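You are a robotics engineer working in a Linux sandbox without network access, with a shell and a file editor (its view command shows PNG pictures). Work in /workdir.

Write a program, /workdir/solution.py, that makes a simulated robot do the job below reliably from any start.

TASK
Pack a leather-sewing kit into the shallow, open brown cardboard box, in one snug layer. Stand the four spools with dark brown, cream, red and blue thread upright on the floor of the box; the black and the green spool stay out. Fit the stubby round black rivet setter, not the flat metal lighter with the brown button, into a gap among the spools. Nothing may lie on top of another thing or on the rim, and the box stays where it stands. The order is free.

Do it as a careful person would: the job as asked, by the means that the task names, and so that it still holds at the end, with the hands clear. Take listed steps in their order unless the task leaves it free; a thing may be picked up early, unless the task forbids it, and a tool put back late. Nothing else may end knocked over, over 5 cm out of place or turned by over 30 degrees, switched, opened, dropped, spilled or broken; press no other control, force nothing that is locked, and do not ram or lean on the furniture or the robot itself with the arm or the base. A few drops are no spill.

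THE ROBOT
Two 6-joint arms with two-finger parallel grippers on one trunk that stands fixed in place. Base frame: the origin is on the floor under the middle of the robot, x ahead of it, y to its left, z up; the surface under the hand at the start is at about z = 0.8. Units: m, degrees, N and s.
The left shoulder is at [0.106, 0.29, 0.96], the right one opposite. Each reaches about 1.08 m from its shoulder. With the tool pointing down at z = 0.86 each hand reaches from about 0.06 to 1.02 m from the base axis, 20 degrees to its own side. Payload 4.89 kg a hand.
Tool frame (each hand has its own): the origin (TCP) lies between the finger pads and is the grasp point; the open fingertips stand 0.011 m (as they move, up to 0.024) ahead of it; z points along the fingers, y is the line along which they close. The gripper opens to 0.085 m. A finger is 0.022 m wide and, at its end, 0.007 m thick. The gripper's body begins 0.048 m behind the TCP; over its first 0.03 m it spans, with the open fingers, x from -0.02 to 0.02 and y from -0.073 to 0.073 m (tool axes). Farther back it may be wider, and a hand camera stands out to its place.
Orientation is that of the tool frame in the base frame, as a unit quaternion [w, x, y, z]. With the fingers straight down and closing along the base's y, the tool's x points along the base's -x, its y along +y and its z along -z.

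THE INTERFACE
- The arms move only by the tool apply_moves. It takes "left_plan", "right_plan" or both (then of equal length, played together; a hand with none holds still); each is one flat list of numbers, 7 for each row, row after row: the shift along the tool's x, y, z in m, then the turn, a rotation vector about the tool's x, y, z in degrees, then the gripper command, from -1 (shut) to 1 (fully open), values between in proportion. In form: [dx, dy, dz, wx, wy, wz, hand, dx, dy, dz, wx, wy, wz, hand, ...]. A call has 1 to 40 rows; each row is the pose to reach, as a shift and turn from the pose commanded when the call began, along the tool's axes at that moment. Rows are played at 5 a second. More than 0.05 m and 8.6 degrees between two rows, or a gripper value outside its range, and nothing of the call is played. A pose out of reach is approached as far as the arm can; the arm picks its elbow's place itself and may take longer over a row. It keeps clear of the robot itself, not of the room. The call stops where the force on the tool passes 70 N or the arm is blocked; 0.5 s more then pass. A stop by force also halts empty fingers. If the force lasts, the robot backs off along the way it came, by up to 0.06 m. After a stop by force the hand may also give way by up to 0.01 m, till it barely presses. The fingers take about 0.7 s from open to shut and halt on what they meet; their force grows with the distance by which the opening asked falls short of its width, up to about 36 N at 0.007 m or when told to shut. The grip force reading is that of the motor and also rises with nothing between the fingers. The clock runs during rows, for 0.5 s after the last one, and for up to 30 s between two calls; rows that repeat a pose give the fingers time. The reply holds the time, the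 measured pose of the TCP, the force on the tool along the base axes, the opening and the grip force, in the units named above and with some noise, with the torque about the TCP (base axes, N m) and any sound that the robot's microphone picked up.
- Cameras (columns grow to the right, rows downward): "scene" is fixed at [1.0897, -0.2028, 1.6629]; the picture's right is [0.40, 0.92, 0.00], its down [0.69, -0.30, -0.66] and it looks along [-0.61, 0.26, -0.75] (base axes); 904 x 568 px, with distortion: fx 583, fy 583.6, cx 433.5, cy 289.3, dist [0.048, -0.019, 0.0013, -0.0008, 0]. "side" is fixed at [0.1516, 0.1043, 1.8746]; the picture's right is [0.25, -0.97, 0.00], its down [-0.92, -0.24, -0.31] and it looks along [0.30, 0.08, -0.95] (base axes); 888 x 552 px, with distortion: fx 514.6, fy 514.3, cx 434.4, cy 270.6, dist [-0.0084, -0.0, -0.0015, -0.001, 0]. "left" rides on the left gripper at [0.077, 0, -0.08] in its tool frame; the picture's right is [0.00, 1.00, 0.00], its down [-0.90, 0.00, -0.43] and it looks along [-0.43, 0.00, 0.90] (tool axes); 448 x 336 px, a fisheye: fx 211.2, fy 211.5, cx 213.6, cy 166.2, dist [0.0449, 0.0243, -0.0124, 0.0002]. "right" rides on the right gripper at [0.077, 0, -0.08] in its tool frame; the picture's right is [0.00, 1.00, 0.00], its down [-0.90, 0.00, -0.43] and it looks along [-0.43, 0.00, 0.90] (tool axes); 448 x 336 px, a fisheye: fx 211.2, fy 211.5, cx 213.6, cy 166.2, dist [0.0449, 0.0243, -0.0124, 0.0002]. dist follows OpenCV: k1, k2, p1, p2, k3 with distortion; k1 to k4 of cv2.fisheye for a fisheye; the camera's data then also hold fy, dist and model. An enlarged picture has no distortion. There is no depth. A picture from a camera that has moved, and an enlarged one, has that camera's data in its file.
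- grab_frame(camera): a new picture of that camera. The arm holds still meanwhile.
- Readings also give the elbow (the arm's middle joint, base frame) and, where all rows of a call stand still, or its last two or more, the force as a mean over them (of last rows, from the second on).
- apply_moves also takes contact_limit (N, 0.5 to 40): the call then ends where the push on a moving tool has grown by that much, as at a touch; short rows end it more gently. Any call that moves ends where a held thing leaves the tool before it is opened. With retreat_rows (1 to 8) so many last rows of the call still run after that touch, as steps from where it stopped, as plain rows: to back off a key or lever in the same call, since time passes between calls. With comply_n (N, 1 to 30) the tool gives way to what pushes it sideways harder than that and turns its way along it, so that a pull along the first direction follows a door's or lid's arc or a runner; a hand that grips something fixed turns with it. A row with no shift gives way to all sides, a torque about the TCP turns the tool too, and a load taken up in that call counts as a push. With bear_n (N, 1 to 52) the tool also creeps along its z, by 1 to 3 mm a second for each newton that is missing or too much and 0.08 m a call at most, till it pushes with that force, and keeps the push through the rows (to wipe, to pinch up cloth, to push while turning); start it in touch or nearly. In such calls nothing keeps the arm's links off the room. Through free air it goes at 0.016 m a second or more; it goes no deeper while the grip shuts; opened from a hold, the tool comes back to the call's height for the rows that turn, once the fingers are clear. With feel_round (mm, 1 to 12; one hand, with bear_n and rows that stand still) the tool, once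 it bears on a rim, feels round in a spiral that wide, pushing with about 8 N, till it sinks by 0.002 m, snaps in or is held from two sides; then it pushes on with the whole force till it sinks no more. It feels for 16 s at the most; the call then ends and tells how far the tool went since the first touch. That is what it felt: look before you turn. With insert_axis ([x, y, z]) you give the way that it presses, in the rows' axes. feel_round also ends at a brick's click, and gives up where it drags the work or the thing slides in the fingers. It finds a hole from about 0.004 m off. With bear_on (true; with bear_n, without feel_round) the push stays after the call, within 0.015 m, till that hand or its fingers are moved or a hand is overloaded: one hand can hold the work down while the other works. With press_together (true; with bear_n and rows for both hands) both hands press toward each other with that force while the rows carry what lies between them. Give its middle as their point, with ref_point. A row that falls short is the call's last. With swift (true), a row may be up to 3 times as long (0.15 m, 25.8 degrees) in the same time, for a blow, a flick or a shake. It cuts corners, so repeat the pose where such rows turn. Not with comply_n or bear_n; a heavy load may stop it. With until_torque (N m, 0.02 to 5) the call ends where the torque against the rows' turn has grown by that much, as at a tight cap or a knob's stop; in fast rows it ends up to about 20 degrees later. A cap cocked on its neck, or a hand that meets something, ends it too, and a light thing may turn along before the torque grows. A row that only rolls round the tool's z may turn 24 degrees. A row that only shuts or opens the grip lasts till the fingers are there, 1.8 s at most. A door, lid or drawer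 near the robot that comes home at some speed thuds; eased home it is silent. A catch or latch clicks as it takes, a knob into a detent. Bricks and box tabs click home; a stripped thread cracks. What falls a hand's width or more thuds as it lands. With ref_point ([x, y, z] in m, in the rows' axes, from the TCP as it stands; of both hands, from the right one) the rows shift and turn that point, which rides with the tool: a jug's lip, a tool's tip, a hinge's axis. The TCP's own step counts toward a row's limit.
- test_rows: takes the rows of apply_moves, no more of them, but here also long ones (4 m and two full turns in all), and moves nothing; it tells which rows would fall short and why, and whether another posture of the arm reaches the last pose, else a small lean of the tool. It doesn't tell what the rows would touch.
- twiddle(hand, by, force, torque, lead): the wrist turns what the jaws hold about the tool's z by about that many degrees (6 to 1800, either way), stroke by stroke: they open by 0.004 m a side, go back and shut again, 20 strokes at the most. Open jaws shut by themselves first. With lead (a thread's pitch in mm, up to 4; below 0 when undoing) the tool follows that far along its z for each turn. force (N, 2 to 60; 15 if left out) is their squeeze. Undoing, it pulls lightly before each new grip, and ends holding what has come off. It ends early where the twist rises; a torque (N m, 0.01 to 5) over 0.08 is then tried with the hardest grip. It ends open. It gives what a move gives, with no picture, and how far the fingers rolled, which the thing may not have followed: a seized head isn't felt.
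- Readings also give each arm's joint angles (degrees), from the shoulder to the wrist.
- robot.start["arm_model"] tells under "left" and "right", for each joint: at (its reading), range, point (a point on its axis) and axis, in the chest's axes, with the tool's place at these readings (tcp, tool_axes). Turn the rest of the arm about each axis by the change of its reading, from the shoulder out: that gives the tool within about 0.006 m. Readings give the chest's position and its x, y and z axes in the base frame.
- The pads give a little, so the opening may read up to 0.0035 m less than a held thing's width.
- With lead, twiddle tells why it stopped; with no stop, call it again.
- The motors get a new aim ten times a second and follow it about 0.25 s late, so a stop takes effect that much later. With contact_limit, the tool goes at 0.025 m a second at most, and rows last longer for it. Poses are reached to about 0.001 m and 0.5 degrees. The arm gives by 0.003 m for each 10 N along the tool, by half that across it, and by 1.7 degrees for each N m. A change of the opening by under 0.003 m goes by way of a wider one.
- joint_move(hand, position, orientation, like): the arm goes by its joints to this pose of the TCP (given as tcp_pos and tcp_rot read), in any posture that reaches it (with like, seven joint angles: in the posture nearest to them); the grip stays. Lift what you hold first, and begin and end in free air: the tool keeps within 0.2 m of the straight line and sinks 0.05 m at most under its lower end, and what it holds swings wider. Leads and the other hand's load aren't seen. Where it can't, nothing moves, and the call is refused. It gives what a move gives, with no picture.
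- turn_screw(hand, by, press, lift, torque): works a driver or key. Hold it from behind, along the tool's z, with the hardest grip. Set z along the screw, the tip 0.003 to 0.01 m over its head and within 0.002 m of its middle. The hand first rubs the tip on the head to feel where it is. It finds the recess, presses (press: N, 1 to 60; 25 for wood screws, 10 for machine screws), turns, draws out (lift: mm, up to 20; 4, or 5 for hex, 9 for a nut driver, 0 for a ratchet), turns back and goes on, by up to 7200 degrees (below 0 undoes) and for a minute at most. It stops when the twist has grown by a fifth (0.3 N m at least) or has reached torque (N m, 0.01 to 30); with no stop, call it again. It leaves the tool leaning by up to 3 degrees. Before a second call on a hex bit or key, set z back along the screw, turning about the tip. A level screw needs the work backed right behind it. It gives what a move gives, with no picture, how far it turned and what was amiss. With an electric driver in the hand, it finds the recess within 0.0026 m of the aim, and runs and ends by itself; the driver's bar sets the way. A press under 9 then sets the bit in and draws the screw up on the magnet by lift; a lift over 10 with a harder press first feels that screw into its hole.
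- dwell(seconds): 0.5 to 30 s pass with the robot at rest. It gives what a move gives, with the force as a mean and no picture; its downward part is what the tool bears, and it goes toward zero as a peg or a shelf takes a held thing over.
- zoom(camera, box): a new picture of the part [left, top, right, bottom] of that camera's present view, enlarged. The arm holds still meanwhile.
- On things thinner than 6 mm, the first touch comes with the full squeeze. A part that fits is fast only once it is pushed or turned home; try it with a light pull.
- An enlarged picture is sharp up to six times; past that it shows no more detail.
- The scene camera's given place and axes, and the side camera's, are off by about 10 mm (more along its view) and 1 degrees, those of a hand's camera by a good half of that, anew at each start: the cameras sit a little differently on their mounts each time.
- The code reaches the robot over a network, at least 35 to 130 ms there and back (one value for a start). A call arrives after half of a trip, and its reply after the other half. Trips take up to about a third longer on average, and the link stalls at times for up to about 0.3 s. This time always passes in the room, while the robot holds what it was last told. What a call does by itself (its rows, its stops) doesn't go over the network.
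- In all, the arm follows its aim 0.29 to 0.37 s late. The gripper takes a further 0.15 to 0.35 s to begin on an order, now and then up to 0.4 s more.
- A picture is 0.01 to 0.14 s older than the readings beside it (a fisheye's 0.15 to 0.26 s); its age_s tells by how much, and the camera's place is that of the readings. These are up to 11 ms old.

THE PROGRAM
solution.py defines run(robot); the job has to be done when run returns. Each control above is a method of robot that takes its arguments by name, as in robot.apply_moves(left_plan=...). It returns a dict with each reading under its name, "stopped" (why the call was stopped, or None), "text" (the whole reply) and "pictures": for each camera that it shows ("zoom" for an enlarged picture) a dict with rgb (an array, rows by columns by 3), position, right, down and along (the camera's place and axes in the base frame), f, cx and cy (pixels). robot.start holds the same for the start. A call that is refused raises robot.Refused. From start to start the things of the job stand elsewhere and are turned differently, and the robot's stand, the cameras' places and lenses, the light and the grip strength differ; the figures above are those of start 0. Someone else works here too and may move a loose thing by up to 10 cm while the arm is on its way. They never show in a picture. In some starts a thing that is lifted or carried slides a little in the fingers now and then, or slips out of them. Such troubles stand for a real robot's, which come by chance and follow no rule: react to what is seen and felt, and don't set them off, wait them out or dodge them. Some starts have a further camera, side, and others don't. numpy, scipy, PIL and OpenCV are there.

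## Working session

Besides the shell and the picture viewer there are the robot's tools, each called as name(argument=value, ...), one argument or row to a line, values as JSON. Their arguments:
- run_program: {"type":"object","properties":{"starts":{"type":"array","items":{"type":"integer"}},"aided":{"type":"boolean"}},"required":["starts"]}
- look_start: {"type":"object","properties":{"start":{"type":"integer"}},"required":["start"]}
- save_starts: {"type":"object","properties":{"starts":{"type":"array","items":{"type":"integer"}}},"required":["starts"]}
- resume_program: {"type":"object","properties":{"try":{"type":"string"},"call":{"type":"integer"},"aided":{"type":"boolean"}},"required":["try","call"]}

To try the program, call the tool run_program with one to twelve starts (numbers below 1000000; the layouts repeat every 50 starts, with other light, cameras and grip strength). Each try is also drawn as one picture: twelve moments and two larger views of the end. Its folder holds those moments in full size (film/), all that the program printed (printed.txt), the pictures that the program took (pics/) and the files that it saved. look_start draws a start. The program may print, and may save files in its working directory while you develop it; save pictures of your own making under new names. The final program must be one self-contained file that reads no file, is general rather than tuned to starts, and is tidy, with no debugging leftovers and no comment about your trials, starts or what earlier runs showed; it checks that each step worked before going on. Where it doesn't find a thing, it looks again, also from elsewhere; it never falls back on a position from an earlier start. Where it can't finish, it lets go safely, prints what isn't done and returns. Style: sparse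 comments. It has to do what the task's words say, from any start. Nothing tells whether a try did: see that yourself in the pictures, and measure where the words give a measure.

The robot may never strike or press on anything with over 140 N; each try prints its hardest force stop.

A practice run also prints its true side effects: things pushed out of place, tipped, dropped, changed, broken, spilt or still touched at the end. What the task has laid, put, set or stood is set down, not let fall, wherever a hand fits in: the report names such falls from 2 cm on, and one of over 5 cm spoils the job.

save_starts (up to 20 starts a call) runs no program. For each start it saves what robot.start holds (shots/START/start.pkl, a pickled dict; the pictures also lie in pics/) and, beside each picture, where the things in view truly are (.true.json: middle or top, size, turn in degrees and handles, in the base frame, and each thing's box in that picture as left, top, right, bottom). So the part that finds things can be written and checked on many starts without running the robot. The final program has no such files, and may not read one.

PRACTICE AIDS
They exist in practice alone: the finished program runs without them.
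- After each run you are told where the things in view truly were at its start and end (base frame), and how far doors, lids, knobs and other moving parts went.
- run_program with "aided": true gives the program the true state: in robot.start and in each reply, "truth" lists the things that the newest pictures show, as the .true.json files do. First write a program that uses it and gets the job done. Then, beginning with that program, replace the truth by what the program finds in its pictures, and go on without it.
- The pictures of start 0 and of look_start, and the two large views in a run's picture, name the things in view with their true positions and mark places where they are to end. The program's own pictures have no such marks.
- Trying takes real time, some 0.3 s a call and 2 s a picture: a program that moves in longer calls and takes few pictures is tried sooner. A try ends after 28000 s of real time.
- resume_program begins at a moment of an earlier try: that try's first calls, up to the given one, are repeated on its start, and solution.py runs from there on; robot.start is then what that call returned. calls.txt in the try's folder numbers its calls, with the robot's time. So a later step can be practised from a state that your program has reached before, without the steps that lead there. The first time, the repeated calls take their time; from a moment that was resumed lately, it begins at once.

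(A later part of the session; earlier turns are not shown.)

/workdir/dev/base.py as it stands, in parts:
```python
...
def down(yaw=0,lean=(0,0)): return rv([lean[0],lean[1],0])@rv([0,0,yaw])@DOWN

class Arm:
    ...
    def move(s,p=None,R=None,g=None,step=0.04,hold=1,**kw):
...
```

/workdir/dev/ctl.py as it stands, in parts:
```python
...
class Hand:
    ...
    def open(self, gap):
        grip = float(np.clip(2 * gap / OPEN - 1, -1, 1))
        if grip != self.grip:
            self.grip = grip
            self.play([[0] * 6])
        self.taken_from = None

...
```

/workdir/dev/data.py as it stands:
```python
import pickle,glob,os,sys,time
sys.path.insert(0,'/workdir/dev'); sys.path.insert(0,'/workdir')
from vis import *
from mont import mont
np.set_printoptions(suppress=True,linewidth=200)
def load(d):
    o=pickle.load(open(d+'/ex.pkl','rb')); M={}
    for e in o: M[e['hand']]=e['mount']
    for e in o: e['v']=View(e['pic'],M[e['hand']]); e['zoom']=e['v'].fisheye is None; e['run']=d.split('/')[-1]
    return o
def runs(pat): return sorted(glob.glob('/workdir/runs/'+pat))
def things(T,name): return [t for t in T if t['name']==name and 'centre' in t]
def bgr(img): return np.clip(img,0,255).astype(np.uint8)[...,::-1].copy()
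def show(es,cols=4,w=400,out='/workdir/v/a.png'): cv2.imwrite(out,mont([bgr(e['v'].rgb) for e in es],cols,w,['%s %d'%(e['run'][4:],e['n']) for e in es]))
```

```bash
cd /workdir && cat dev/vis.py dev/ctl.py > solution.py && cp solution.py dev/sol_v1.py && ls runs/010_start17 && cat mont.py && ls shots | head -50 && cat runs/010_start17/log.txt | tail -90 | cut -c1-200
```

```text
calls.txt
ex.pkl
film
film.png
log.txt
pics
printed.txt
solution.py
import sys, cv2, numpy as np
def mont(ims, cols, w=None, labels=None):
    w = w or max(i.shape[1] for i in ims)
    ims=[cv2.resize(i,(w,int(i.shape[0]*w/i.shape[1])),interpolation=cv2.INTER_AREA if i.shape[1]>w else cv2.INTER_CUBIC) for i in ims]
    h=max(i.shape[0] for i in ims)
    rows=(len(ims)+cols-1)//cols
    out=np.zeros((rows*h,cols*w,3),np.uint8)
    for k,i in enumerate(ims):
        i=i.copy()
        if labels: cv2.putText(i,str(labels[k]),(4,16),cv2.FONT_HERSHEY_SIMPLEX,0.5,(0,255,255),1,cv2.LINE_AA)
        out[(k//cols)*h:(k//cols)*h+i.shape[0],(k%cols)*w:(k%cols+1)*w]=i
    return out
if __name__=='__main__':
    out,cols,w=sys.argv[1],int(sys.argv[2]),int(sys.argv[3])
    fs=sys.argv[4:]
    cv2.imwrite(out,mont([cv2.imread(f) for f in fs],cols,w,[f[-32:] for f in fs]))
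0
1
10
11
12
13
14
15
16
17
18
19
2
3
4
5
6
7
8
9
155 223.6 l lower<fetch_spool [0.483, 0.1915, 0.8406] gap 0.0653 F [-0.8, -0.1, -0.3]  thread[2, 0, 18] tilt0 
156 225.7 l open<grasp<fetch_spool [0.483, 0.1915, 0.8405] gap 0.0386 F [0.5, 0.3, 0.6]  thread[2, 0, 16] tilt0 
157 227.3 l rise<fetch_spool [0.4821, 0.1904, 0.9144] gap 0.0386 F [-0.2, -0.8, 0.1]  thread[2, 0, 17] tilt1 
158 230.4 l fly<carry<fetch_spool [0.5305, -0.1614, 0.9137] gap 0.0384 F [0.3, -0.5, -1.1]  thread[1, 0, 17] tilt1 
159 231.3 l settle<carry<fetch_spool [0.5303, -0.1622, 0.9158] gap 0.0384 F [-0.6, -0.8, -1.1]  thread[1, 0, 17] tilt1 
160 232.2 l settle<carry<fetch_spool [0.5278, -0.1619, 0.9146] gap 0.0384 F [0.0, 0.1, -0.4]  thread[1, 0, 17] tilt0 
161 233.1 l settle<carry<fetch_spool [0.5292, -0.1618, 0.9142] gap 0.0384 F [0.6, 0.1, -0.9]  thread[2, 0, 17] tilt1 
162 233.1 grab_frame look<carry<fetch_spool
163 233.1 zoom zoom<carry<fetch_spool
164 237.3 l lower<fetch_spool [0.5298, -0.1624, 0.8445] gap 0.0384 F [-0.2, -0.1, 0.4]  thread[1, 0, 17] tilt1 thread[-50, 15, 17] tilt0 stopped in row 15 (left hand): the force on the tool changed by
165 238.7 l open<release<fetch_spool [0.5298, -0.1623, 0.8445] gap 0.0492 F [-0.2, 0.8, -0.2]  thread[1, 0, 18] tilt0 thread[-50, 15, 17] tilt0 
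166 240.2 l rise<release<fetch_spool [0.53, -0.1603, 0.9129] gap 0.0492 F [-0.2, 0.0, -0.7]  
167 241.5 l open<inspect [0.53, -0.1603, 0.913] gap 0.085 F [-0.1, 0.0, 0.1]  
168 242.6 l fly<look_from<find_box<inspect [0.5433, -0.2122, 0.9693] gap 0.085 F [-0.1, -1.3, 0.0]  
169 242.6 grab_frame look<look_from<find_box<inspect
170 242.6 zoom zoom<find_box<inspect
171 245.1 l open<snug [0.5435, -0.212, 0.9691] gap 0.0542 F [0.4, 0.2, -0.5]  
172 246.4 l settle<snug [0.5297, -0.1609, 0.8891] gap 0.0542 F [0.0, 0.7, -0.2]  
173 247.3 l settle<snug [0.5308, -0.1614, 0.8917] gap 0.0542 F [-0.1, 0.7, -0.2]  
174 248.2 l settle<snug [0.5293, -0.1598, 0.8894] gap 0.0542 F [0.3, 0.6, 0.3]  
175 249.9 l lower<snug [0.5305, -0.1615, 0.8666] gap 0.0542 F [0.6, 0.7, -1.2]  thread[0, -1, 40] tilt0 
176 250.9 l lower<snug [0.5304, -0.1615, 0.8686] gap 0.0542 F [0.1, 0.2, 0.8]  thread[0, -1, 42] tilt0 
177 251.8 l lower<snug [0.531, -0.1607, 0.8656] gap 0.0542 F [-0.6, -0.3, 0.5]  thread[0, -1, 39] tilt0 
178 253.7 l open<grasp<snug [0.5309, -0.1606, 0.866] gap 0.0381 F [0.5, -0.3, 3.3]  thread[0, 0, 38] tilt0 
179 254.6 l snug [0.53, -0.1602, 0.8668] gap 0.0381 F [-0.1, -0.7, -0.7]  thread[0, 0, 39] tilt1 
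180 256.8 l settle<snug [0.4997, -0.1594, 0.8694] gap 0.0381 F [-0.5, 0.2, -1.3]  thread[-1, 0, 38] tilt0 
181 257.7 l settle<snug [0.4998, -0.1573, 0.8682] gap 0.0381 F [0.4, 0.1, 0.4]  thread[0, 0, 38] tilt0 
182 258.9 l lower<snug [0.4998, -0.1576, 0.8661] gap 0.0381 F [0.6, 0.0, -0.1]  thread[0, 0, 38] tilt0 stopped in row 2 (left hand): the force on the tool changed by as much as was asked; the c
183 259.8 l lower<snug [0.4994, -0.1582, 0.8697] gap 0.0381 F [-0.3, 0.1, -1.1]  thread[0, 0, 39] tilt1 
184 261.0 l lower<snug [0.4995, -0.1581, 0.8661] gap 0.0381 F [0.1, 0.4, 1.1]  thread[0, 0, 38] tilt1 stopped in row 2 (left hand): the force on the tool changed by as much as was asked; the c
185 262.4 l open<release<snug [0.4994, -0.1581, 0.8661] gap 0.0483 F [0.1, 0.1, 0.3]  thread[0, 0, 39] tilt0 
186 263.7 l rise<release<snug [0.4982, -0.1584, 0.915] gap 0.0483 F [-0.8, -1.3, -0.6]  
187 265.0 l open<inspect [0.498, -0.1584, 0.9153] gap 0.0851 F [-0.8, 0.5, 0.1]  
188 266.3 l fly<look_from<find_box<inspect [0.5444, -0.2083, 0.9689] gap 0.0851 F [0.0, 0.5, -0.1]  
189 266.3 grab_frame look<look_from<find_box<inspect
190 266.3 zoom zoom<find_box<inspect
191 270.1 l fly<look_from<tour<spot_setter<fetch_setter [0.6217, 0.0797, 1.147] gap 0.0851 F [-0.5, 0.0, 0.2]  
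192 271.4 l fly<look_from<tour<spot_setter<fetch_setter [0.7388, 0.0782, 1.1535] gap 0.0851 F [-0.7, -0.4, 0.3]  
193 271.4 grab_frame look<look_from<tour<spot_setter<fetch_setter
194 271.4 zoom zoom<spot_setter<fetch_setter
195 274.2 l open<fetch_setter [0.7391, 0.0782, 1.1538] gap 0.0563 F [-0.5, 1.1, 0.1]  
196 277.0 l fly<look_from<fetch_setter [0.912, 0.02, 0.8996] gap 0.0563 F [-0.4, -0.9, -0.9]  
197 277.0 grab_frame look<look_from<fetch_setter
198 277.0 zoom zoom<fetch_setter
199 278.9 l settle<fetch_setter [0.9021, 0.0882, 0.8747] gap 0.0563 F [-0.2, -0.9, 0.4]  
200 279.8 l settle<fetch_setter [0.9034, 0.0863, 0.8752] gap 0.0563 F [0.0, -0.5, -0.4]  
201 282.3 l lower<fetch_setter [0.9045, 0.0856, 0.8328] gap 0.0563 F [-0.1, 0.5, -0.1]  rivet [1, -3, 23] tilt90 
202 283.2 l lower<fetch_setter [0.9046, 0.0858, 0.835] gap 0.0563 F [0.0, -0.4, -0.3]  rivet [1, -3, 25] tilt90 
203 284.1 l lower<fetch_setter [0.9019, 0.0872, 0.8322] gap 0.0563 F [0.2, -0.3, -0.7]  rivet [0, 0, 22] tilt90 
204 285.9 l open<grasp<fetch_setter [0.9026, 0.0867, 0.8369] gap 0.0244 F [-0.9, -0.6, 8.1]  rivet [-1, 8, 28] tilt99 
205 287.6 l open<grasp<fetch_setter [0.9025, 0.0867, 0.837] gap 0.0557 F [0.0, -0.2, -0.2]  rivet [-1, 7, 28] tilt90 
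>>> Trying again: the grip missed.
206 288.9 l open<release<put_back [0.9025, 0.0867, 0.837] gap 0.0655 F [-1.1, -0.2, -0.3]  rivet [-1, 7, 28] tilt90 
207 290.4 l rise<release<put_back [0.9029, 0.087, 0.9082] gap 0.0655 F [0.4, 0.0, -0.5]  
208 291.8 l open<inspect [0.9029, 0.0871, 0.9085] gap 0.0851 F [-0.1, -0.4, 0.2]  
209 292.7 l rise<fly<look_from<find_box<inspect [0.9033, 0.086, 0.9157] gap 0.0851 F [-1.2, 0.3, -0.3]  
210 295.2 l fly<look_from<find_box<inspect [0.6169, 0.0882, 0.9691] gap 0.0851 F [-0.1, -0.2, -0.3]  
211 297.5 l fly<look_from<find_box<inspect [0.556, -0.2147, 0.9699] gap 0.0851 F [0.3, 0.1, -0.5]  
212 297.5 grab_frame look<look_from<find_box<inspect
213 297.5 zoom zoom<find_box<inspect
214 301.2 l fly<look_from<tour<spot_setter<fetch_setter [0.6257, 0.0835, 1.1519] gap 0.0851 F [0.9, -0.3, 0.1]  
215 302.6 l fly<look_from<tour<spot_setter<fetch_setter [0.7364, 0.0788, 1.1484] gap 0.0851 F [0.4, -0.6, 0.4]  
216 302.6 grab_frame look<look_from<tour<spot_setter<fetch_setter
217 302.6 zoom zoom<spot_setter<fetch_setter
218 305.4 l open<fetch_setter [0.737, 0.0789, 1.1476] gap 0.0563 F [-0.6, -0.1, -1.5]  
219 308.1 l fly<look_from<fetch_setter [0.9234, 0.019, 0.9002] gap 0.0563 F [-0.4, -0.2, -0.3]  
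220 308.1 grab_frame look<look_from<fetch_setter
221 308.1 zoom zoom<fetch_setter
222 310.0 l settle<fetch_setter [0.9127, 0.0855, 0.8733] gap 0.0563 F [-0.1, -0.2, 0.3]  
223 311.2 l settle<fetch_setter [0.9101, 0.0877, 0.8769] gap 0.0563 F [-0.3, -0.5, -0.2]  
224 312.1 l settle<fetch_setter [0.9121, 0.0867, 0.8765] gap 0.0563 F [-0.2, -0.1, 0.0]  
225 314.8 l lower<fetch_setter [0.9089, 0.0863, 0.8324] gap 0.0563 F [-0.5, -0.8, -0.2]  rivet [0, 2, 23] tilt90 
226 315.8 l lower<fetch_setter [0.909, 0.0861, 0.8351] gap 0.0563 F [-0.9, -0.4, -0.3]  rivet [0, 2, 26] tilt90 
227 316.8 l lower<fetch_setter [0.9109, 0.0874, 0.8316] gap 0.0563 F [0.3, -0.7, 0.6]  rivet [-1, 0, 22] tilt90 
228 318.8 l open<grasp<fetch_setter [0.911, 0.0875, 0.8316] gap 0.0443 F [1.1, -0.3, 0.6]  rivet [-1, 0, 22] tilt90 
229 321.3 l fetch_setter [0.9116, 0.0857, 0.9131] gap 0.0443 F [-0.4, -0.5, -0.5]  rivet [-1, -1, 22] tilt90 
230 325.4 l fly<carry<fetch_setter [0.6202, 0.0859, 0.9134] gap 0.0443 F [0.4, 0.6, -0.7]  rivet [-1, 0, 22] tilt98 
231 328.1 l fly<carry<fetch_setter [0.5505, -0.1643, 0.9139] gap 0.0443 F [0.2, -0.3, -0.5]  rivet [0, 0, 22] tilt98 
232 329.0 l settle<carry<fetch_setter [0.5498, -0.1637, 0.9156] gap 0.0443 F [-0.9, -0.5, -0.7]  rivet [-1, 0, 23] tilt98 
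233 329.0 grab_frame look<carry<fetch_setter
234 329.0 zoom zoom<carry<fetch_setter
235 333.5 l lower<fetch_setter [0.5492, -0.1631, 0.8357] gap 0.0443 F [0.2, 0.8, 1.6]  thread[37, 34, 9] tilt0 thread[39, -35, 8] tilt0 thread[-39, 33, 9] tilt0 thread[-36, -36, 9] tilt0 rivet [-1, -1
236 334.9 l open<release<fetch_setter [0.5501, -0.1635, 0.8358] gap 0.0551 F [0.2, 0.4, 0.0]  thread[38, 35, 9] tilt0 thread[39, -34, 9] tilt0 thread[-38, 34, 9] tilt0 thread[-35, -35, 9] tilt0 rivet 
237 336.4 l rise<release<fetch_setter [0.551, -0.1617, 0.9159] gap 0.0551 F [-0.3, 0.0, -0.9]  
238 337.9 l open<inspect [0.551, -0.1616, 0.916] gap 0.0851 F [0.0, -0.2, 0.6]  
239 339.2 l fly<look_from<find_box<inspect [0.5854, -0.1329, 0.97] gap 0.0851 F [0.3, 0.2, -0.5]  
240 339.2 grab_frame look<look_from<find_box<inspect
241 339.2 zoom zoom<find_box<inspect
242 344.5 l fly<park [0.4506, 0.4759, 1.1211] gap 0.0851 F [0.4, 0.3, -0.1]  
>>> The kit is packed.
```

View /workdir/start0/pics/000_scene.png

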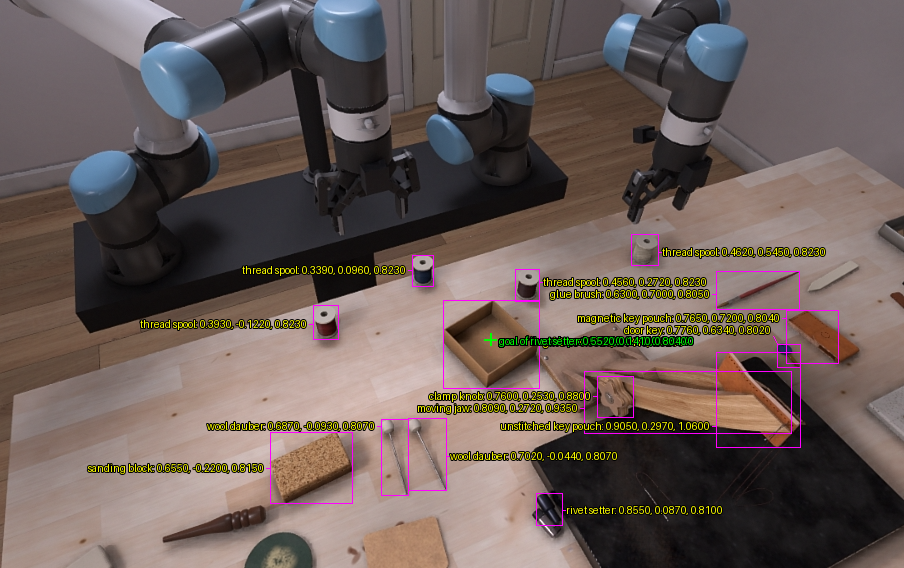

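```bash
cd /workdir/dev && cat > t.py <<'E'
from data import *
o=load('/workdir/runs/010_start17')
es=[e for e in o if e['n'] in (193,194,197,198,221,241)]
show(es,3,480)
e=[e for e in o if e['n']==198][0]
for t in e['truth']: print(t)
E
python t.py
```

```text
{'name': 'thread spool', 'centre': [0.499, -0.158, 0.827], 'size': [0.041, 0.041, 0.047], 'yaw': -75.0, 'tilt': 0, 'foot_top_z': [0.804, 0.851]}
{'name': 'gift box', 'top': [0.549, -0.164, 0.804], 'size': [0.114, 0.119], 'yaw': 126.0}
{'name': 'thread spool', 'centre': [0.539, -0.214, 0.827], 'size': [0.041, 0.041, 0.047], 'yaw': 45.0, 'tilt': 0, 'foot_top_z': [0.804, 0.851]}
{'name': 'thread spool', 'centre': [0.56, -0.112, 0.827], 'size': [0.041, 0.041, 0.047], 'yaw': 12.0, 'tilt': 0, 'foot_top_z': [0.804, 0.851]}
{'name': 'thread spool', 'centre': [0.599, -0.17, 0.827], 'size': [0.041, 0.041, 0.047], 'yaw': -62.0, 'tilt': 0, 'foot_top_z': [0.804, 0.851]}
{'name': 'rivet setter', 'centre': [0.905, 0.087, 0.81], 'size': [0.02, 0.02, 0.044], 'yaw': -85.0, 'tilt': 90, 'foot_top_z': [0.798, 0.821]}
{'name': 'mini lighter', 'centre': [0.919, 0.072, 0.806], 'size': [0.015, 0.041, 0.013], 'yaw': -75.0, 'tilt': 0, 'foot_top_z': [0.8, 0.813]}
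{'name': 'lighter button', 'centre': [0.934, 0.083, 0.806], 'handles': [[0.938, 0.084, 0.806]], 'moves': 'slides', 'axis': [-0.97, -0.25, 0.0], 'now': -0.0, 'shut_open': [0.0, 0.003]}
{'name': 'leather panel', 'centre': [0.875, -0.13, 0.801], 'size': [0.11, 0.075, 0.003], 'yaw': -98.0, 'tilt': 0, 'foot_top_z': [0.8, 0.803]}
{'name': 'harness needle', 'centre': [0.964, 0.226, 0.83], 'size': [0.054, 0.001, 0.001], 'yaw': 2.0, 'tilt': 0, 'foot_top_z': [0.83, 0.831]}
{'name': 'dye cup', 'centre': [1.075, -0.12, 0.823], 'size': [0.068, 0.066, 0.046], 'yaw': -90.0, 'tilt': 0, 'foot_top_z': [0.8, 0.846]}
{'name': 'wool dauber', 'centre': [0.752, -0.044, 0.807], 'size': [0.022, 0.022, 0.125], 'yaw': 120.0, 'tilt': 95, 'foot_top_z': [0.789, 0.824]}
{'name': 'clamp knob', 'centre': [0.81, 0.253, 0.88], 'handles': [[0.81, 0.248, 0.88]], 'moves': 'turns', 'axis': [0.06, -1.0, 0.0], 'pivot': [0.81, 0.249, 0.88], 'now': 0.0, 'shut_open': [-660.0, 1800.0]}
{'name': 'moving jaw', 'centre': [0.859, 0.272, 0.935], 'moves': 'slides', 'axis': [0.06, -1.0, 0.0], 'now': 0.0, 'shut_open': [-0.006, 0.015]}
{'name': 'wool dauber', 'centre': [0.737, -0.093, 0.807], 'size': [0.022, 0.022, 0.125], 'yaw': 112.0, 'tilt': 95, 'foot_top_z': [0.789, 0.824]}
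{'name': 'thread spool', 'centre': [1.16, -0.06, 0.823], 'size': [0.041, 0.041, 0.047], 'yaw': 10.0, 'tilt': 0, 'foot_top_z': [0.8, 0.847]}
```

View /workdir/v/a.png

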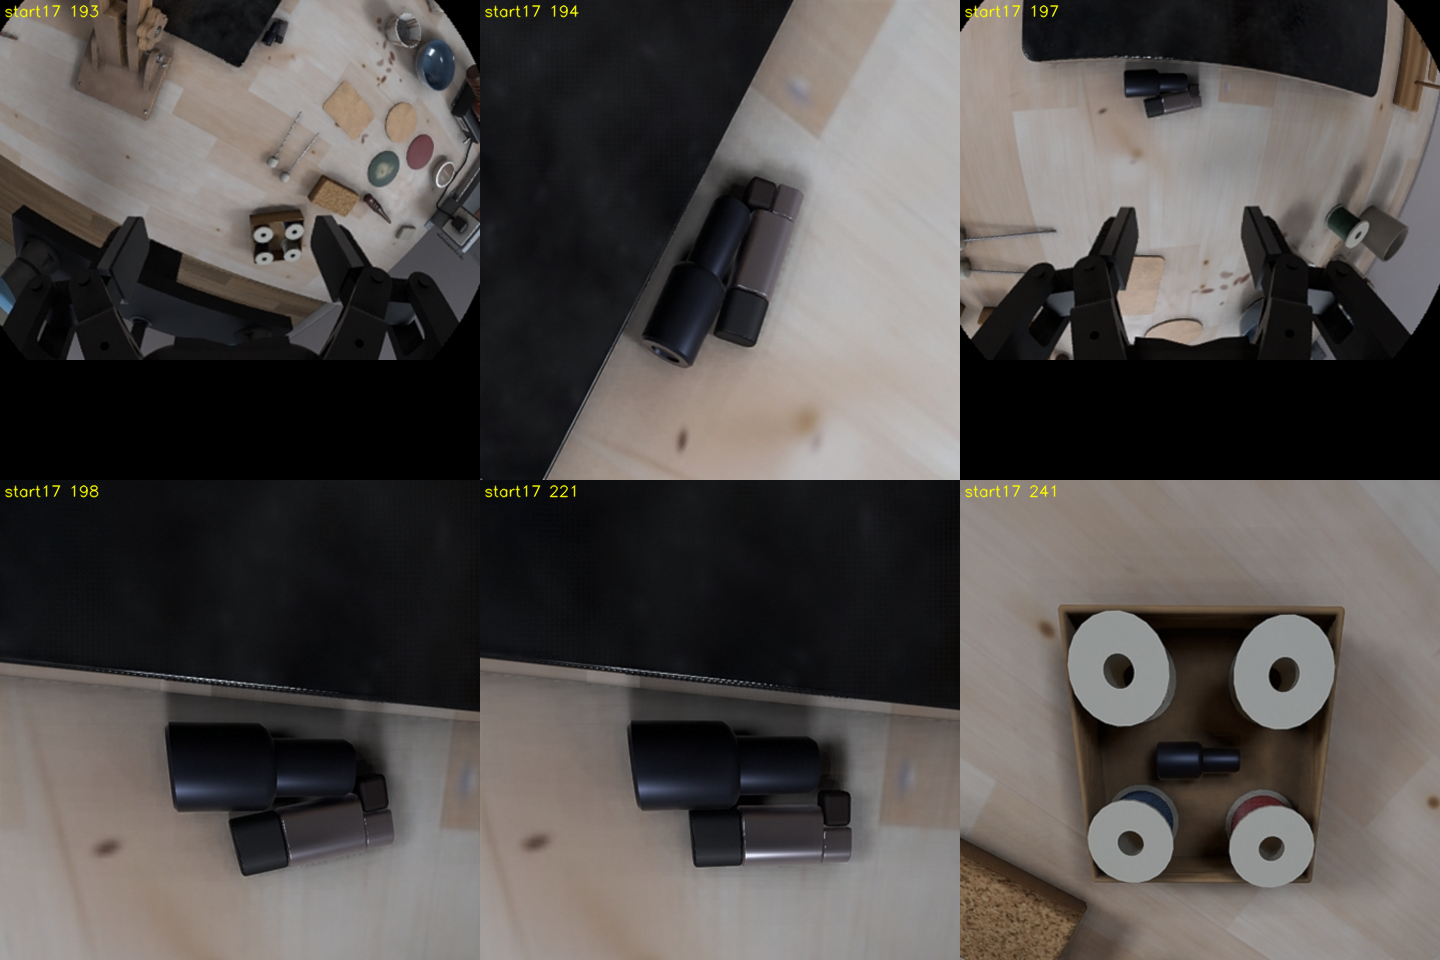

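```bash
cd /workdir && for d in runs/009* runs/010*; do echo "$d: $(grep -E 'grasp<fetch_setter|[0-9] [lr] fetch_setter|carry<fetch_setter \[|lower<fetch_setter' $d/log.txt | grep -A20 grasp | sed -E 's/.*gap ([0-9.]+).*(rivet \[[^]]*\] tilt[0-9]+).*/\1 \2/; s/rivet //' | cut -c1-32 | awk '{printf "%s | ", $0}')"; done | cut -c1-260; echo; for d in runs/009* runs/010*; do echo "$d: $(grep -E 'grasp<fetch_spool|rise<fetch_spool|fly<carry<fetch_spool' $d/log.txt | sed -E 's/.*gap ([0-9.]+) F [^]]*\] *(thread\[[^]]*\])?.*/\2/; s/thread//' | awk -F'[ ,\\[\\]]+' '{printf "%s ", $4}')"; done
```

```text
runs/009_start1: 0.0441 [-1, 0, 21] tilt90 | 0.0441 [0, 0, 22] tilt90 | 0.0441 [-1, 0, 22] tilt98 | 0.0441 [-1, 0, 22] tilt98 | 0.0441 [0, 0, 22] tilt98 | 0.0441 [0, -1, 22] tilt98 | 0.0441 [0, 0, 22] tilt98 | 0.0441 [-1, -1, 21] tilt97 | 
runs/009_start2: 0.0443 [2, 0, 22] tilt90 | 0.0443 [2, -1, 22] tilt91 | 0.0438 [2, 0, 22] tilt94 | 0.0438 [2, 0, 23] tilt94 | 0.0438 [2, 0, 22] tilt94 | 0.0438 [2, 0, 23] tilt94 | 0.0438 [2, 0, 23] tilt94 | 0.0438 [2, 0, 22] tilt94 | 0.0438 [2, 0, 23] tilt94 |
runs/010_start10: 0.0445 [-2, 0, 21] tilt90 | 0.0445 [-2, 0, 22] tilt90 | 0.0445 [-2, 0, 22] tilt98 | 0.0445 [-2, 0, 21] tilt98 | 0.0445 [-2, 0, 22] tilt98 | 0.0445 [-2, 0, 22] tilt98 | 0.0445 [-1, 0, 22] tilt98 | 0.0445 [-1, 0, 20] tilt94 | 
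runs/010_start11: 0.0443 [1, 0, 21] tilt90 | 0.0443 [1, 0, 21] tilt90 | 0.0443 [2, 0, 21] tilt98 | 0.0443 [1, -1, 21] tilt98 | 0.0443 [2, 0, 22] tilt98 | 0.0443 [2, 0, 21] tilt98 | 0.0443 [2, 0, 20] tilt96 | 
runs/010_start12: 0.0444 [0, 0, 21] tilt90 | 0.0444 [0, 0, 21] tilt90 | 0.0444 [0, 0, 22] tilt98 | 0.0444 [0, 0, 22] tilt98 | 0.0444 [0, 0, 22] tilt98 | 0.0444 [0, 0, 21] tilt98 | 
runs/010_start13: 0.0445 [2, -1, 22] tilt90 | 0.0445 [2, -1, 22] tilt90 | 0.0445 [1, 0, 22] tilt98 | 0.0445 [2, -1, 23] tilt98 | 0.0445 [1, -1, 22] tilt98 | 0.0445 [1, -1, 22] tilt98 | 0.0445 [2, 0, 22] tilt98 | 0.0445 [1, 0, 21] tilt95 | 
runs/010_start14: 0.0445 [-1, 0, 22] tilt91 | 0.0445 [-1, -1, 22] tilt91 | 0.0445 [-1, 0, 22] tilt99 | 0.0445 [0, 0, 23] tilt99 | 0.0445 [-1, 0, 23] tilt99 | 0.0445 [-1, 0, 22] tilt98 | 0.0445 [-1, 0, 22] tilt98 | 
runs/010_start15: 0.0444 [0, 0, 21] tilt90 | 0.0444 [-1, 0, 21] tilt90 | 0.0444 [0, 0, 21] tilt98 | 0.0444 [-1, 0, 21] tilt98 | 0.0444 [-1, 0, 21] tilt98 | 0.0444 [0, 0, 20] tilt98 | 0.0444 [-1, 0, 21] tilt98 | 0.0444 [-1, 0, 20] tilt98 | 
runs/010_start16: 0.0446 [0, 0, 21] tilt90 | 0.0446 [0, 0, 21] tilt90 | 0.0446 [0, 0, 21] tilt98 | 0.0446 [0, 0, 21] tilt98 | 0.0446 [0, 0, 22] tilt98 | 0.044 [0, 0, 19] tilt91 | 
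runs/010_start17: 0.0244 [-1, 8, 28] tilt99 | 0.0557 [-1, 7, 28] tilt90 | 0.0563 [0, 2, 23] tilt90 | 0.0563 [0, 2, 26] tilt90 | 0.0563 [-1, 0, 22] tilt90 | 0.0443 [-1, 0, 22] tilt90 | 0.0443 [-1, -1, 22] tilt90 | 0.0443 [-1, 0, 22] tilt98 | 0.0443 [0, 0, 22] t
runs/010_start18: 0.0445 [1, 0, 21] tilt90 | 0.0445 [1, 0, 22] tilt90 | 0.0445 [1, 0, 22] tilt98 | 0.0445 [1, 0, 21] tilt98 | 0.0445 [1, 0, 21] tilt98 | 0.0445 [1, 0, 21] tilt97 | 
runs/010_start5: 0.0444 [2, 0, 21] tilt90 | 0.0444 [2, 0, 21] tilt90 | 0.0444 [2, 0, 21] tilt98 | 0.0444 [1, 0, 21] tilt98 | 0.0444 [2, 0, 20] tilt98 | 0.0444 [2, 0, 20] tilt98 | 0.0444 [2, 0, 21] tilt98 | 0.0444 [2, 0, 21] tilt95 | 
runs/010_start8: 0.0445 [1, 0, 22] tilt91 | 0.0445 [1, 0, 22] tilt91 | 0.0445 [1, 0, 23] tilt99 | 0.0445 [1, 0, 22] tilt99 | 0.0445 [1, -1, 22] tilt99 | 0.0445 [1, 0, 21] tilt99 | 
runs/010_start9: 0.0448 [0, 0, 22] tilt90 | 0.0448 [0, -1, 22] tilt91 | 0.0448 [1, 0, 22] tilt99 | 0.0448 [1, 0, 21] tilt99 | 0.0448 [1, -1, 22] tilt99 | 0.0448 [0, -1, 21] tilt98 | 

runs/009_start1: 16 17 17 17 16 17 16 17 18 17 17 17 17 
runs/009_start2: 16 17 22 16 17 17 16 17 17 17 17 17 
runs/010_start10: 16 17 17 18 19 18 17 18 17 17 17 17 
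runs/010_start11: 19 19 18 18 18 19 18 18 17 17 18 18 18 
runs/010_start12: 18 18 18 18 18 18 18 18 18 17 18  16 17 17 
runs/010_start13: 16 17 17 17 18 18 18 18 18 18 19 19 
runs/010_start14: 15 16 15 16 17 18 18 19 18 18   17 18 17 
runs/010_start15: 17 17 17 16 17 16 17 17 17 16 16 16 
runs/010_start16: 18 18 18 18 19 19 18 18 17 17 18 18 
runs/010_start17: 16 16 16 17 17 17 17 17 17 17 16 17 17 
runs/010_start18: 17 18 18 17 17 18 17 18 17 18 19 18 19 
runs/010_start5: 18 19 18 17 18 17 17 18 18 17 18 17 
runs/010_start8: 18 18 18 17 18 17 18 18 19 16 17 17 17 
runs/010_start9: 18 18 18 16 17 17 19 19 18 18 18 17 18 17 
```

```bash
cd /workdir && cat dev/ex6.py; head -c 3500 runs/004_start8/printed.txt; echo; for d in runs/009* runs/010*; do echo "$d: $(grep -E 'lower<fetch_setter|grasp<fetch_setter' $d/log.txt | awk -F'[][]' '{split($2,a,", "); split($4,f,", "); printf "%s(%s) ", a[3], f[3]}')"; done
```

```text
def run(robot):
    L=Arm(robot,'left'); R=Arm(robot,'right')
    R.move([0.45,-0.5,1.1],down(0))
    gap=0.044
    L.go([0.6,0.1,0.95],down(90),G(gap))
    # slab front edge; closing direction along x
    L.go([0.68,0.135,0.88],down(90))
    L.go([0.76,0.135,0.88]); r=L.go([0.76,0.135,0.84],step=0.002,contact_limit=2,n=1); top=r['left_tcp_pos'][2]; print('top',top,top-tip(gap))
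    L.go([0.76,0.135,0.88]); L.go([0.68,0.135,0.88])
    for d in (2,5,8,11,14,17,20,23,26):
        z=top-d/1000
        L.go([0.68,0.135,z]); r=L.go([0.72,0.135,z],step=0.002,contact_limit=2,n=1); print('thick',d,r['left_tcp_pos'],r['left_ft_force'])
        L.go([0.68,0.135,z],n=1)
    L.go([0.66,0.10,0.95],down(90)); 
    L.go([0.6,0.05,0.95],down(0)); R.go([0.45,-0.15,0.93],down(0,(0,0)))
    R.go([0.45,-0.10,0.93],down(0,(0,0)))
    robot.grab_frame(camera='scene')
    for yaw in (0,-90):
        L.go([0.6,0.05,0.95],down(yaw)); c=robot.grab_frame(camera='scene')['pictures']['scene']
        d=L.p+[0,0,0.03]-c['position']; u=c['cx']+c['f']*(d@c['right'])/(d@c['along']); v=c['cy']+c['f']*(d@c['down'])/(d@c['along'])
        robot.zoom(camera='scene',box=[int(u-75),int(v-75),int(u+75),int(v+75)])
move right [ 0.45 -0.5   1.1 ] err [-0.0003  0.      0.0005] stop None gap 0.0853 F [0.7, 0.0, -1.0] [] 1.0
move left [0.5  0.1  1.05] err [ 0.     -0.0002  0.0006] stop None gap 0.0853 F [-0.2, 0.3, -0.5] [] 0.6
    3.9 [ 0.1 -0.1  0.7] [0.0, 0.0, 1.0, 0.0] [0.1, 0.2, 0.1]
    5.0 [ 0.1 -0.1  0.7] [0.0, 0.0, 1.0, 0.0] [0.6, 0.0, -0.4]
    6.0 [ 0.1 -0.1  0.7] [0.0, 0.0, 1.0, 0.0] [0.2, -0.4, -0.6]
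    7.1 [ 0.1 -0.1  0.7] [0.0, 0.0, 1.0, 0.0] [-0.4, -0.7, -0.3]
move left [0.45 0.15 0.95] err [0.0003 0.0004 0.0008] stop None gap 0.0853 F [-0.1, 0.4, -1.0] [] 1.2
    10.5 [0.2 0.3 0.8] [-0.001, -0.499, 0.866, 0.001] [-0.7, -0.5, 0.4]
    11.5 [0.2 0.3 0.8] [-0.001, -0.499, 0.866, 0.001] [0.1, -0.3, -0.2]
    12.6 [0.2 0.3 0.8] [-0.001, -0.499, 0.866, 0.001] [-0.5, -0.1, 0.7]
    13.7 [0.2 0.3 0.8] [-0.001, -0.499, 0.866, 0.001] [-0.6, 0.1, -1.1]
move left [0.45 0.15 0.93] err [0.0006 0.0002 0.0008] stop None gap 0.0853 F [-0.2, -0.6, -0.8] [] 0.6
    15.6 [0.6 0.2 0.9] [-0.001, -0.499, 0.866, 0.001] [-0.1, 0.0, -0.2]
    16.7 [0.6 0.2 0.9] [-0.001, -0.499, 0.866, 0.001] [-0.3, 0.3, 0.2]
    17.7 [0.6 0.2 0.9] [-0.001, -0.499, 0.866, 0.001] [0.3, -0.9, 0.6]
    18.8 [0.5 0.2 0.9] [-0.001, -0.499, 0.866, 0.001] [0.2, 1.1, -0.2]
move left [0.452 0.15  0.93 ] err [0.0004 0.0002 0.0009] stop None gap 0.0853 F [-0.5, -0.6, 1.0] [] 0.6
    20.7 [0.1 0.1 1. ] [-0.001, -0.499, 0.866, 0.001] [0.3, 0.5, 0.1]
    21.8 [0.1 0.1 1. ] [-0.001, -0.499, 0.866, 0.001] [0.0, 0.2, 0.3]
    22.9 [0.1 0.1 1. ] [-0.001, -0.499, 0.866, 0.001] [0.5, 0.2, 0.3]
    23.9 [0.1 0.1 1. ] [-0.001, -0.499, 0.866, 0.001] [0.6, -0.1, 0.1]
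move left [0.451 0.15  0.929] err [0.0003 0.0005 0.0011] stop None gap 0.0853 F [0.1, 0.3, -0.3] [] 0.5
    25.9 [0.2 0.5 1.1] [-0.001, -0.499, 0.866, 0.001] [0.2, 0.2, 0.5]
    26.9 [0.2 0.5 1.1] [-0.001, -0.499, 0.866, 0.001] [0.3, -0.2, 0.5]
    28.0 [0.2 0.5 1.1] [-0.001, -0.499, 0.866, 0.001] [0.1, 0.4, 0.3]
    29.0 [0.2 0.5 1.1] [-0.001, -0.499, 0.866, 0.001] [-0.4, -0.2, 0.3]
move left [0.45 0.15 0.93] err [-0.0001 -0.0001  0.0002] stop None gap 0.0853 F [0.0, -0.3, 0.1] [] 0.5
    31.0 [-0.1  0.   0.2] [-0.001, -0.499, 0.866, 0.001] [-0.4, 0.4, -0.4]
    32.0 [-0.1  0.   0.2] [-0.001, -0.499, 0.866, 0.001] [0.3, -0.1, -0.4]
    33.1 [-0.1  0.   0.2] [-0.001, -0.499, 0.866, 0.001] [-0.5, -0.2, -0.5]
    34.2 [-0.1  0.   0.2] [-0.001, -0.499, 0.866, 0.001] [-0.1, 0.2, 0.6]
move left [0.45 0.15 0.93] err [-0.0001  0.      0.0002] stop None gap 0.0644 F [-0.3, 0.4, 0.1] [] 0.6
0.5 35.5 0.0644 0.1
     0.0644 0.1
move left [0.45 0.15 0.93] err [-0.0001  0.      0.0002] stop None gap 0.0423 F [0.9, 0.3, -0.7] [] 0.6
0 38.3 0.0423 0.0
     0.0423 0.0
move left [0.45 0.15 0.93] err [-0.0001  0.      0.0002] stop None gap 0.0513 F [-0.1, 0.0, 0.3] [] 0.6
0.2 41.2 0.0513 0.1
     0.0513 0.0
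move left [0.45 0.15 0.93] err [-0.0001  0.      0.0002] stop None gap 0.0472 F [0.2, 0.4, -0.1] [] 1.0
0.1 44.6 0.0472 0.0
     0.0472 0.1
move left [0.45 0.15 0.93] err [-0.0001  0.      0.0002] stop None gap 0.0493 F [0.6, 0.4, 0.0] [] 0.8
0.15 47.8 0.0493 0.0
     0.0493 0.0
move left [0.45 0.15 0.93] err [-0.0001  0.      0.0002] stop None gap 0.0212 F [-0.2, -0.2, 0.8] [] 0.7
-0.5 50.8 0.0212 0.1
     0.0212 0.1
move left [0.45 0.15 0.93] err [-0.0001  0.      0.0002] stop None gap 0.009 F [0.3, -0.6, -0.3] [] 0.6
-0.8 53.7 0.009 0.1
     0.009 0.1
move left [0.45 0.15 0.93] err [-0.0001  0.      0.0002] stop None gap 0.0 F [0.3, 0.3, 0.6] [] 0.7
runs/009_start1: 0.8311(-0.4) 0.831(0.2) 0.8349(0.7) 
runs/009_start2: 0.8313(-0.1) 0.8314(-1.0) 0.8362(0.6) 0.838(-0.4) 0.8362(0.0) 
runs/010_start10: 0.8322(-0.7) 0.8356(-0.3) 0.831(-0.7) 0.831(-1.1) 0.8339(-0.7) 
runs/010_start11: 0.8311(-0.8) 0.831(-0.1) 0.8343(0.2) 
runs/010_start12: 0.8452(0.6) 0.8484(-0.9) 0.8308(-0.2) 0.8309(0.2) 0.8348(0.7) 
runs/010_start13: 0.8317(-0.1) 0.8318(0.1) 0.8347(-0.5) 
runs/010_start14: 0.8316(0.5) 0.8317(2.2) 0.8356(1.0) 
runs/010_start15: 0.83(-0.5) 0.8304(0.2) 0.8344(1.5) 
runs/010_start16: 0.8311(-0.4) 0.831(-0.6) 0.8337(-0.8) 
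runs/010_start17: 0.8328(-0.1) 0.835(-0.3) 0.8322(-0.7) 0.8369(8.1) 0.837(-0.2) 0.8324(-0.2) 0.8351(-0.3) 0.8316(0.6) 0.8316(0.6) 0.8357(1.6) 
runs/010_start18: 0.8305(-0.1) 0.8308(-0.2) 0.8346(0.7) 
runs/010_start5: 0.8289(0.9) 0.8304(2.5) 0.8351(0.2) 
runs/010_start8: 0.8316(-0.1) 0.8317(-0.2) 0.8354(1.2) 
runs/010_start9: 0.8312(-0.5) 0.8314(-0.1) 0.8353(1.1) 
```

```bash
cd /workdir && cat dev/base.py | head -44; cat > dev/t.py <<'E'
import glob,re,numpy as np
seq=[]
for d in glob.glob('/workdir/runs/010*'):
    cur=[]
    for l in open(d+'/log.txt'):
        m=re.match(r'\d+ [\d.]+ [lr] (\S+) \[([^\]]*)\]',l)
        if m and re.match(r'(rise<fetch_spool|fly<carry<fetch_spool|settle<carry<fetch_spool)',m[1]):
            cur.append(float(m[2].split(',')[2])-0.915)
        else:
            if cur: seq.append(cur)
            cur=[]
a=np.array([s[:4] for s in seq if len(s)>=4])*1000
print(len(a),a.mean(0),a.std(0)); print(np.corrcoef(a.T).round(2)); print(np.cumsum(a,1).std(0))
E
python dev/t.py
```

```text
import numpy as np, cv2, pickle, time
from scipy.spatial.transform import Rotation as Rot

def qR(q): return Rot.from_quat([q[1],q[2],q[3],q[0]]).as_matrix()
def Rq(R):
    x,y,z,w=Rot.from_matrix(R).as_quat(); return [float(w),float(x),float(y),float(z)]
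VERB=False
DOWN=np.diag([-1.,1,-1])
def rv(v): return Rot.from_rotvec(np.radians(v)).as_matrix()
def down(yaw=0,lean=(0,0)): return rv([lean[0],lean[1],0])@rv([0,0,yaw])@DOWN

class Arm:
    def __init__(s,robot,name):
        s.robot=robot; s.name=name; s.r=robot.start; s.sync(); s.g=1.0
    def sync(s):
        s.p=np.array(s.r[s.name+'_tcp_pos']); s.R=qR(s.r[s.name+'_tcp_rot'])
    def rows(s,p,R,g,step=0.04,ang=8):
        d=s.R.T@(np.array(p)-s.p); w=np.degrees(Rot.from_matrix(s.R.T@R).as_rotvec())
        n=int(max(1,np.ceil(np.linalg.norm(d)/step),np.ceil(np.linalg.norm(w)/ang)))
        return [float(x) for k in range(1,n+1) for x in (*(d*k/n),*(w*k/n),g)]
    def move(s,p=None,R=None,g=None,step=0.04,hold=1,**kw):
        p=s.p if p is None else np.array(p,float); R=s.R if R is None else R; g=s.g if g is None else g
        rows=s.rows(p,R,g,step); rows+=rows[-7:]*hold
        t=time.time()
        s.r=s.robot.apply_moves(**{s.name+'_plan':rows},**kw)
        s.g=g
        s.p,s.R=p,R
        e=np.array(s.r[s.name+'_tcp_pos'])-p
        if VERB or s.r['stopped'] and 'as much as' not in s.r['stopped']: print('move',s.name,np.round(p,4),'err',np.round(e,4),'stop',s.r['stopped'],'gap',s.r[s.name+'_finger_gap'],'F',s.r[s.name+'_ft_force'],list(s.r.get('pictures',{})),'%.1f'%(time.time()-t))
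        if s.r['stopped']: s.sync()
        return s.r
    def test(s,p,R):
        return s.robot.test_rows(**{s.name+'_plan':s.rows(p,R,s.g,0.1,30)})
    def go(s,p=None,R=None,g=None,step=0.04,n=2,**kw):
        p=s.p.copy() if p is None else np.array(p,float); R=s.R if R is None else R
        for k in range(n):
            s.sync(); r=s.move(p,R,g,step,hold=0,**kw)
            if r['stopped'] or np.linalg.norm(r[s.name+'_tcp_pos']-p)<0.0004: break
        return r
def G(gap): return float(np.clip(gap/0.0425-1,-1,1))
def tip(gap): return np.interp(gap,[0,0.0213,0.0423,0.0512,0.0642,0.085],[0.0239,0.024,0.0221,0.0206,0.0181,0.0109])
def tr(r,*names):
    for t in r.get('truth',[]):
        if any(n in t['name'] for n in names): print('      ',{k:t[k] for k in ('name','centre','yaw','tilt','now') if k in t})
31 [-0.06129032 -0.27419355  0.06129032 -0.06774194] [0.96375523 1.6319329  0.88815772 0.54440681]
[[ 1.   -0.55  0.32 -0.3 ]
 [-0.55  1.   -0.64  0.05]
 [ 0.32 -0.64  1.   -0.42]
 [-0.3   0.05 -0.42  1.  ]]
[0.96375523 1.36937669 1.16063602 1.0008945 ]
```

```bash
cd /workdir && cat > dev/ex7.py <<'E'
def run(robot):
    L=Arm(robot,'left'); R=Arm(robot,'right')
    R.move([0.45,-0.5,1.1],down(0))
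    L.move([0.6,0.1,0.95],down(-85))
    T=np.array([0.6,0.1,0.93])
    for dz,step,kw in ((0.045,0.005,dict(contact_limit=5)),(0.003,0.005,dict(contact_limit=5)),(0.045,0.02,{}),(0.001,0.005,{})):
        out=[]
        for k in range(5):
            L.move(T+[0,0,dz],hold=0)
            r=L.move(T,step=step,hold=0,**kw); a=np.array(r['left_tcp_pos'])-T
            b=np.array(robot.dwell(seconds=0.5)['left_tcp_pos'])-T
            print(dz,step,np.round(a*1000,1),np.round(b*1000,1),'S' if r['stopped'] else '')
E
cat dev/base.py dev/ex7.py > solution.py
```

```text
(no output)
```

run_program(
  starts=[17],
  aided=true,
)

```text
start 17: the program ran to its end; ended at 77 s after 62 calls; force stops 0; side effects: none; picture: runs/012_start17/film.png
truly, at the start (base frame, m): thread spool middle [0.483, 0.193, 0.823], turned -77.0 degrees; gift box top [0.549, -0.163, 0.804], turned 126.0 degrees; thread spool middle [0.522, 0.031, 0.823], turned 45.0 degrees; thread spool middle [0.48, -0.314, 0.823], turned 9.0 degrees; thread spool middle [0.451, -0.412, 0.823], turned 119.0 degrees; rivet setter middle [0.905, 0.087, 0.81], turned -85.0 degrees; clamp knob middle [0.81, 0.253, 0.88], turned to 0.0 degrees (shut -660.0, open 1800.0); moving jaw middle [0.859, 0.272, 0.935], slid to 0.0 (shut -0.006, open 0.015); wool dauber middle [0.752, -0.044, 0.807], turned 120.0 degrees; unstitched key pouch middle [0.955, 0.297, 1.06], turned -87.0 degrees; gift box middle [0.549, -0.163, 0.82], turned 126.0 degrees; wool dauber middle [0.737, -0.093, 0.807], turned 112.0 degrees; sanding block middle [0.705, -0.22, 0.815], turned -85.0 degrees; edge slicker middle [0.738, -0.37, 0.812], turned -8.0 degrees; mini lighter middle [0.919, 0.072, 0.806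], turned -75.0 degrees; harness needle middle [1.003, 0.282, 1.079], turned -82.0 degrees
truly, at the end (base frame, m): thread spool middle [0.483, 0.193, 0.823], turned -77.0 degrees; gift box top [0.549, -0.163, 0.804], turned 126.0 degrees; thread spool middle [0.522, 0.031, 0.823], turned 45.0 degrees; thread spool middle [0.48, -0.314, 0.823], turned 9.0 degrees; thread spool middle [0.451, -0.412, 0.823], turned 119.0 degrees; rivet setter middle [0.905, 0.087, 0.81], turned -85.0 degrees; wool dauber middle [0.752, -0.044, 0.807], turned 120.0 degrees; wool dauber middle [0.737, -0.093, 0.807], turned 112.0 degrees; clamp knob middle [0.81, 0.253, 0.88], turned to 0.0 degrees (shut -660.0, open 1800.0); gift box middle [0.549, -0.163, 0.82], turned 126.0 degrees; moving jaw middle [0.859, 0.272, 0.935], slid to 0.0 (shut -0.006, open 0.015); mini lighter middle [0.919, 0.072, 0.806], turned -75.0 degrees; sanding block middle [0.705, -0.22, 0.815], turned -85.0 degrees; lighter button middle [0.934, 0.083, 0.806], slid to -0.0 (shut 0.0, open 0.003); leather panel middle [0.875, -0.13, 0.801], turned -98.0 degrees; harness needle middle [0.964, 0.226, 0.83], turned 2.0 degrees
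truly, parts that move: clamp knob turns from -660 (shut) to 1800 (open) degrees: 0 at the start, 0 to 0 on the way, 0 at the end; moving jaw slides from -6 (shut) to 15 (open) mm: 0 at the start, 0 to 0 on the way, 0 at the end; lighter button slides from 0 (shut) to 3 (open) mm: -0 at the start, -0 to -0 on the way, -0 at the end
0.045 0.005 [-1.4 -0.7  0. ] [-1.3 -0.7  0.2] 
0.045 0.005 [ 0.5  0.4 -0.6] [ 0.3  0.3 -0.4] 
0.045 0.005 [-0.4  0.4 -0.1] [-0.4  0.6 -1.3] 
0.045 0.005 [-1.   0.7  0.1] [-0.9  0.7  0.2] 
0.045 0.005 [-0.8  0.4  0.3] [-0.7  0.4  0.5] 
0.003 0.005 [-0.1  0.  -0.3] [-0.1 -0.1 -0.2] 
0.003 0.005 [-0.5 -0.9  0.1] [-0.5 -0.9  0.2] 
0.003 0.005 [-0.2 -0.2  0.2] [-0.2 -0.3  0.3] 
0.003 0.005 [-1.1  0.4  0.1] [-1.   0.4  0.3] 
0.003 0.005 [-0.9  0.2  1.1] [-0.8  0.2  1.2] 
0.045 0.02 [ 0.4 -0.6  0.2] [ 0.6 -0.5  0.3] 
0.045 0.02 [-0.7  1.1  1.1] [-0.6  1.1  1.3] 
0.045 0.02 [ 0.5 -0.1 -1.8] [ 0.7  0.1 -1.6] 
0.045 0.02 [-0.3  0.3 -0.7] [-0.2  0.3 -0.5] 
0.045 0.02 [-0.1  0.3 -1.5] [-0.1  0.3 -1.3] 
0.001 0.005 [ 0.8 -0.3 -1.2] [ 0.8 -0.3 -1.1] 
0.001 0.005 [ 0.7 -0.4 -0.1] [ 0.7 -0.4  0. ] 
0.001 0.005 [-0.3  0.   0. ] [-0.3  0.   0.1] 
0.001 0.005 [-0.1  0.1 -0.8] [-0.1  0.1 -0.7] 
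0.001 0.005 [-0.2 -0.1 -0.5] [-0.2 -0.1 -0.5]
```

```bash
cd /workdir/dev && cat > t.py <<'E'
from data import *
es=[]
for d in runs('011*'):
    o=load(d)
    for k,e in enumerate(o):
        if e['zoom'] and e['tag'].startswith('zoom<_drop'):
            odd=[(t['centre'],t['yaw'],t['tilt']) for t in things(e['truth'],'thread spool') if t['tilt']>3]
            print(e['run'],e['n'],odd); es+=[o[k-1],e]
show(es[:12],4,380)
E
python t.py
```

```text
011_start53 139 [([0.384, 0.011, 0.852], 139.0, 46)]
011_start57 125 [([0.409, 0.033, 0.819], -65.0, 90)]
011_start58 107 [([0.476, -0.168, 0.819], 92.0, 90)]
011_start58 131 [([0.476, -0.168, 0.819], 92.0, 90)]
011_start59 52 [([0.328, -0.156, 0.819], -112.0, 90)]
011_start59 76 [([0.328, -0.156, 0.819], -112.0, 90), ([0.465, -0.288, 0.819], 168.0, 90)]
011_start59 79 [([0.328, -0.156, 0.819], -112.0, 90), ([0.465, -0.288, 0.819], 168.0, 90)]
011_start59 103 [([0.328, -0.156, 0.819], -112.0, 90), ([0.465, -0.288, 0.819], 168.0, 90)]
011_start59 106 [([0.328, -0.156, 0.819], -112.0, 90), ([0.465, -0.288, 0.819], 168.0, 90)]
011_start59 128 [([0.328, -0.156, 0.819], -112.0, 90), ([0.465, -0.288, 0.819], 168.0, 90)]
011_start59 131 [([0.328, -0.156, 0.819], -112.0, 90), ([0.465, -0.288, 0.819], 168.0, 90)]
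```

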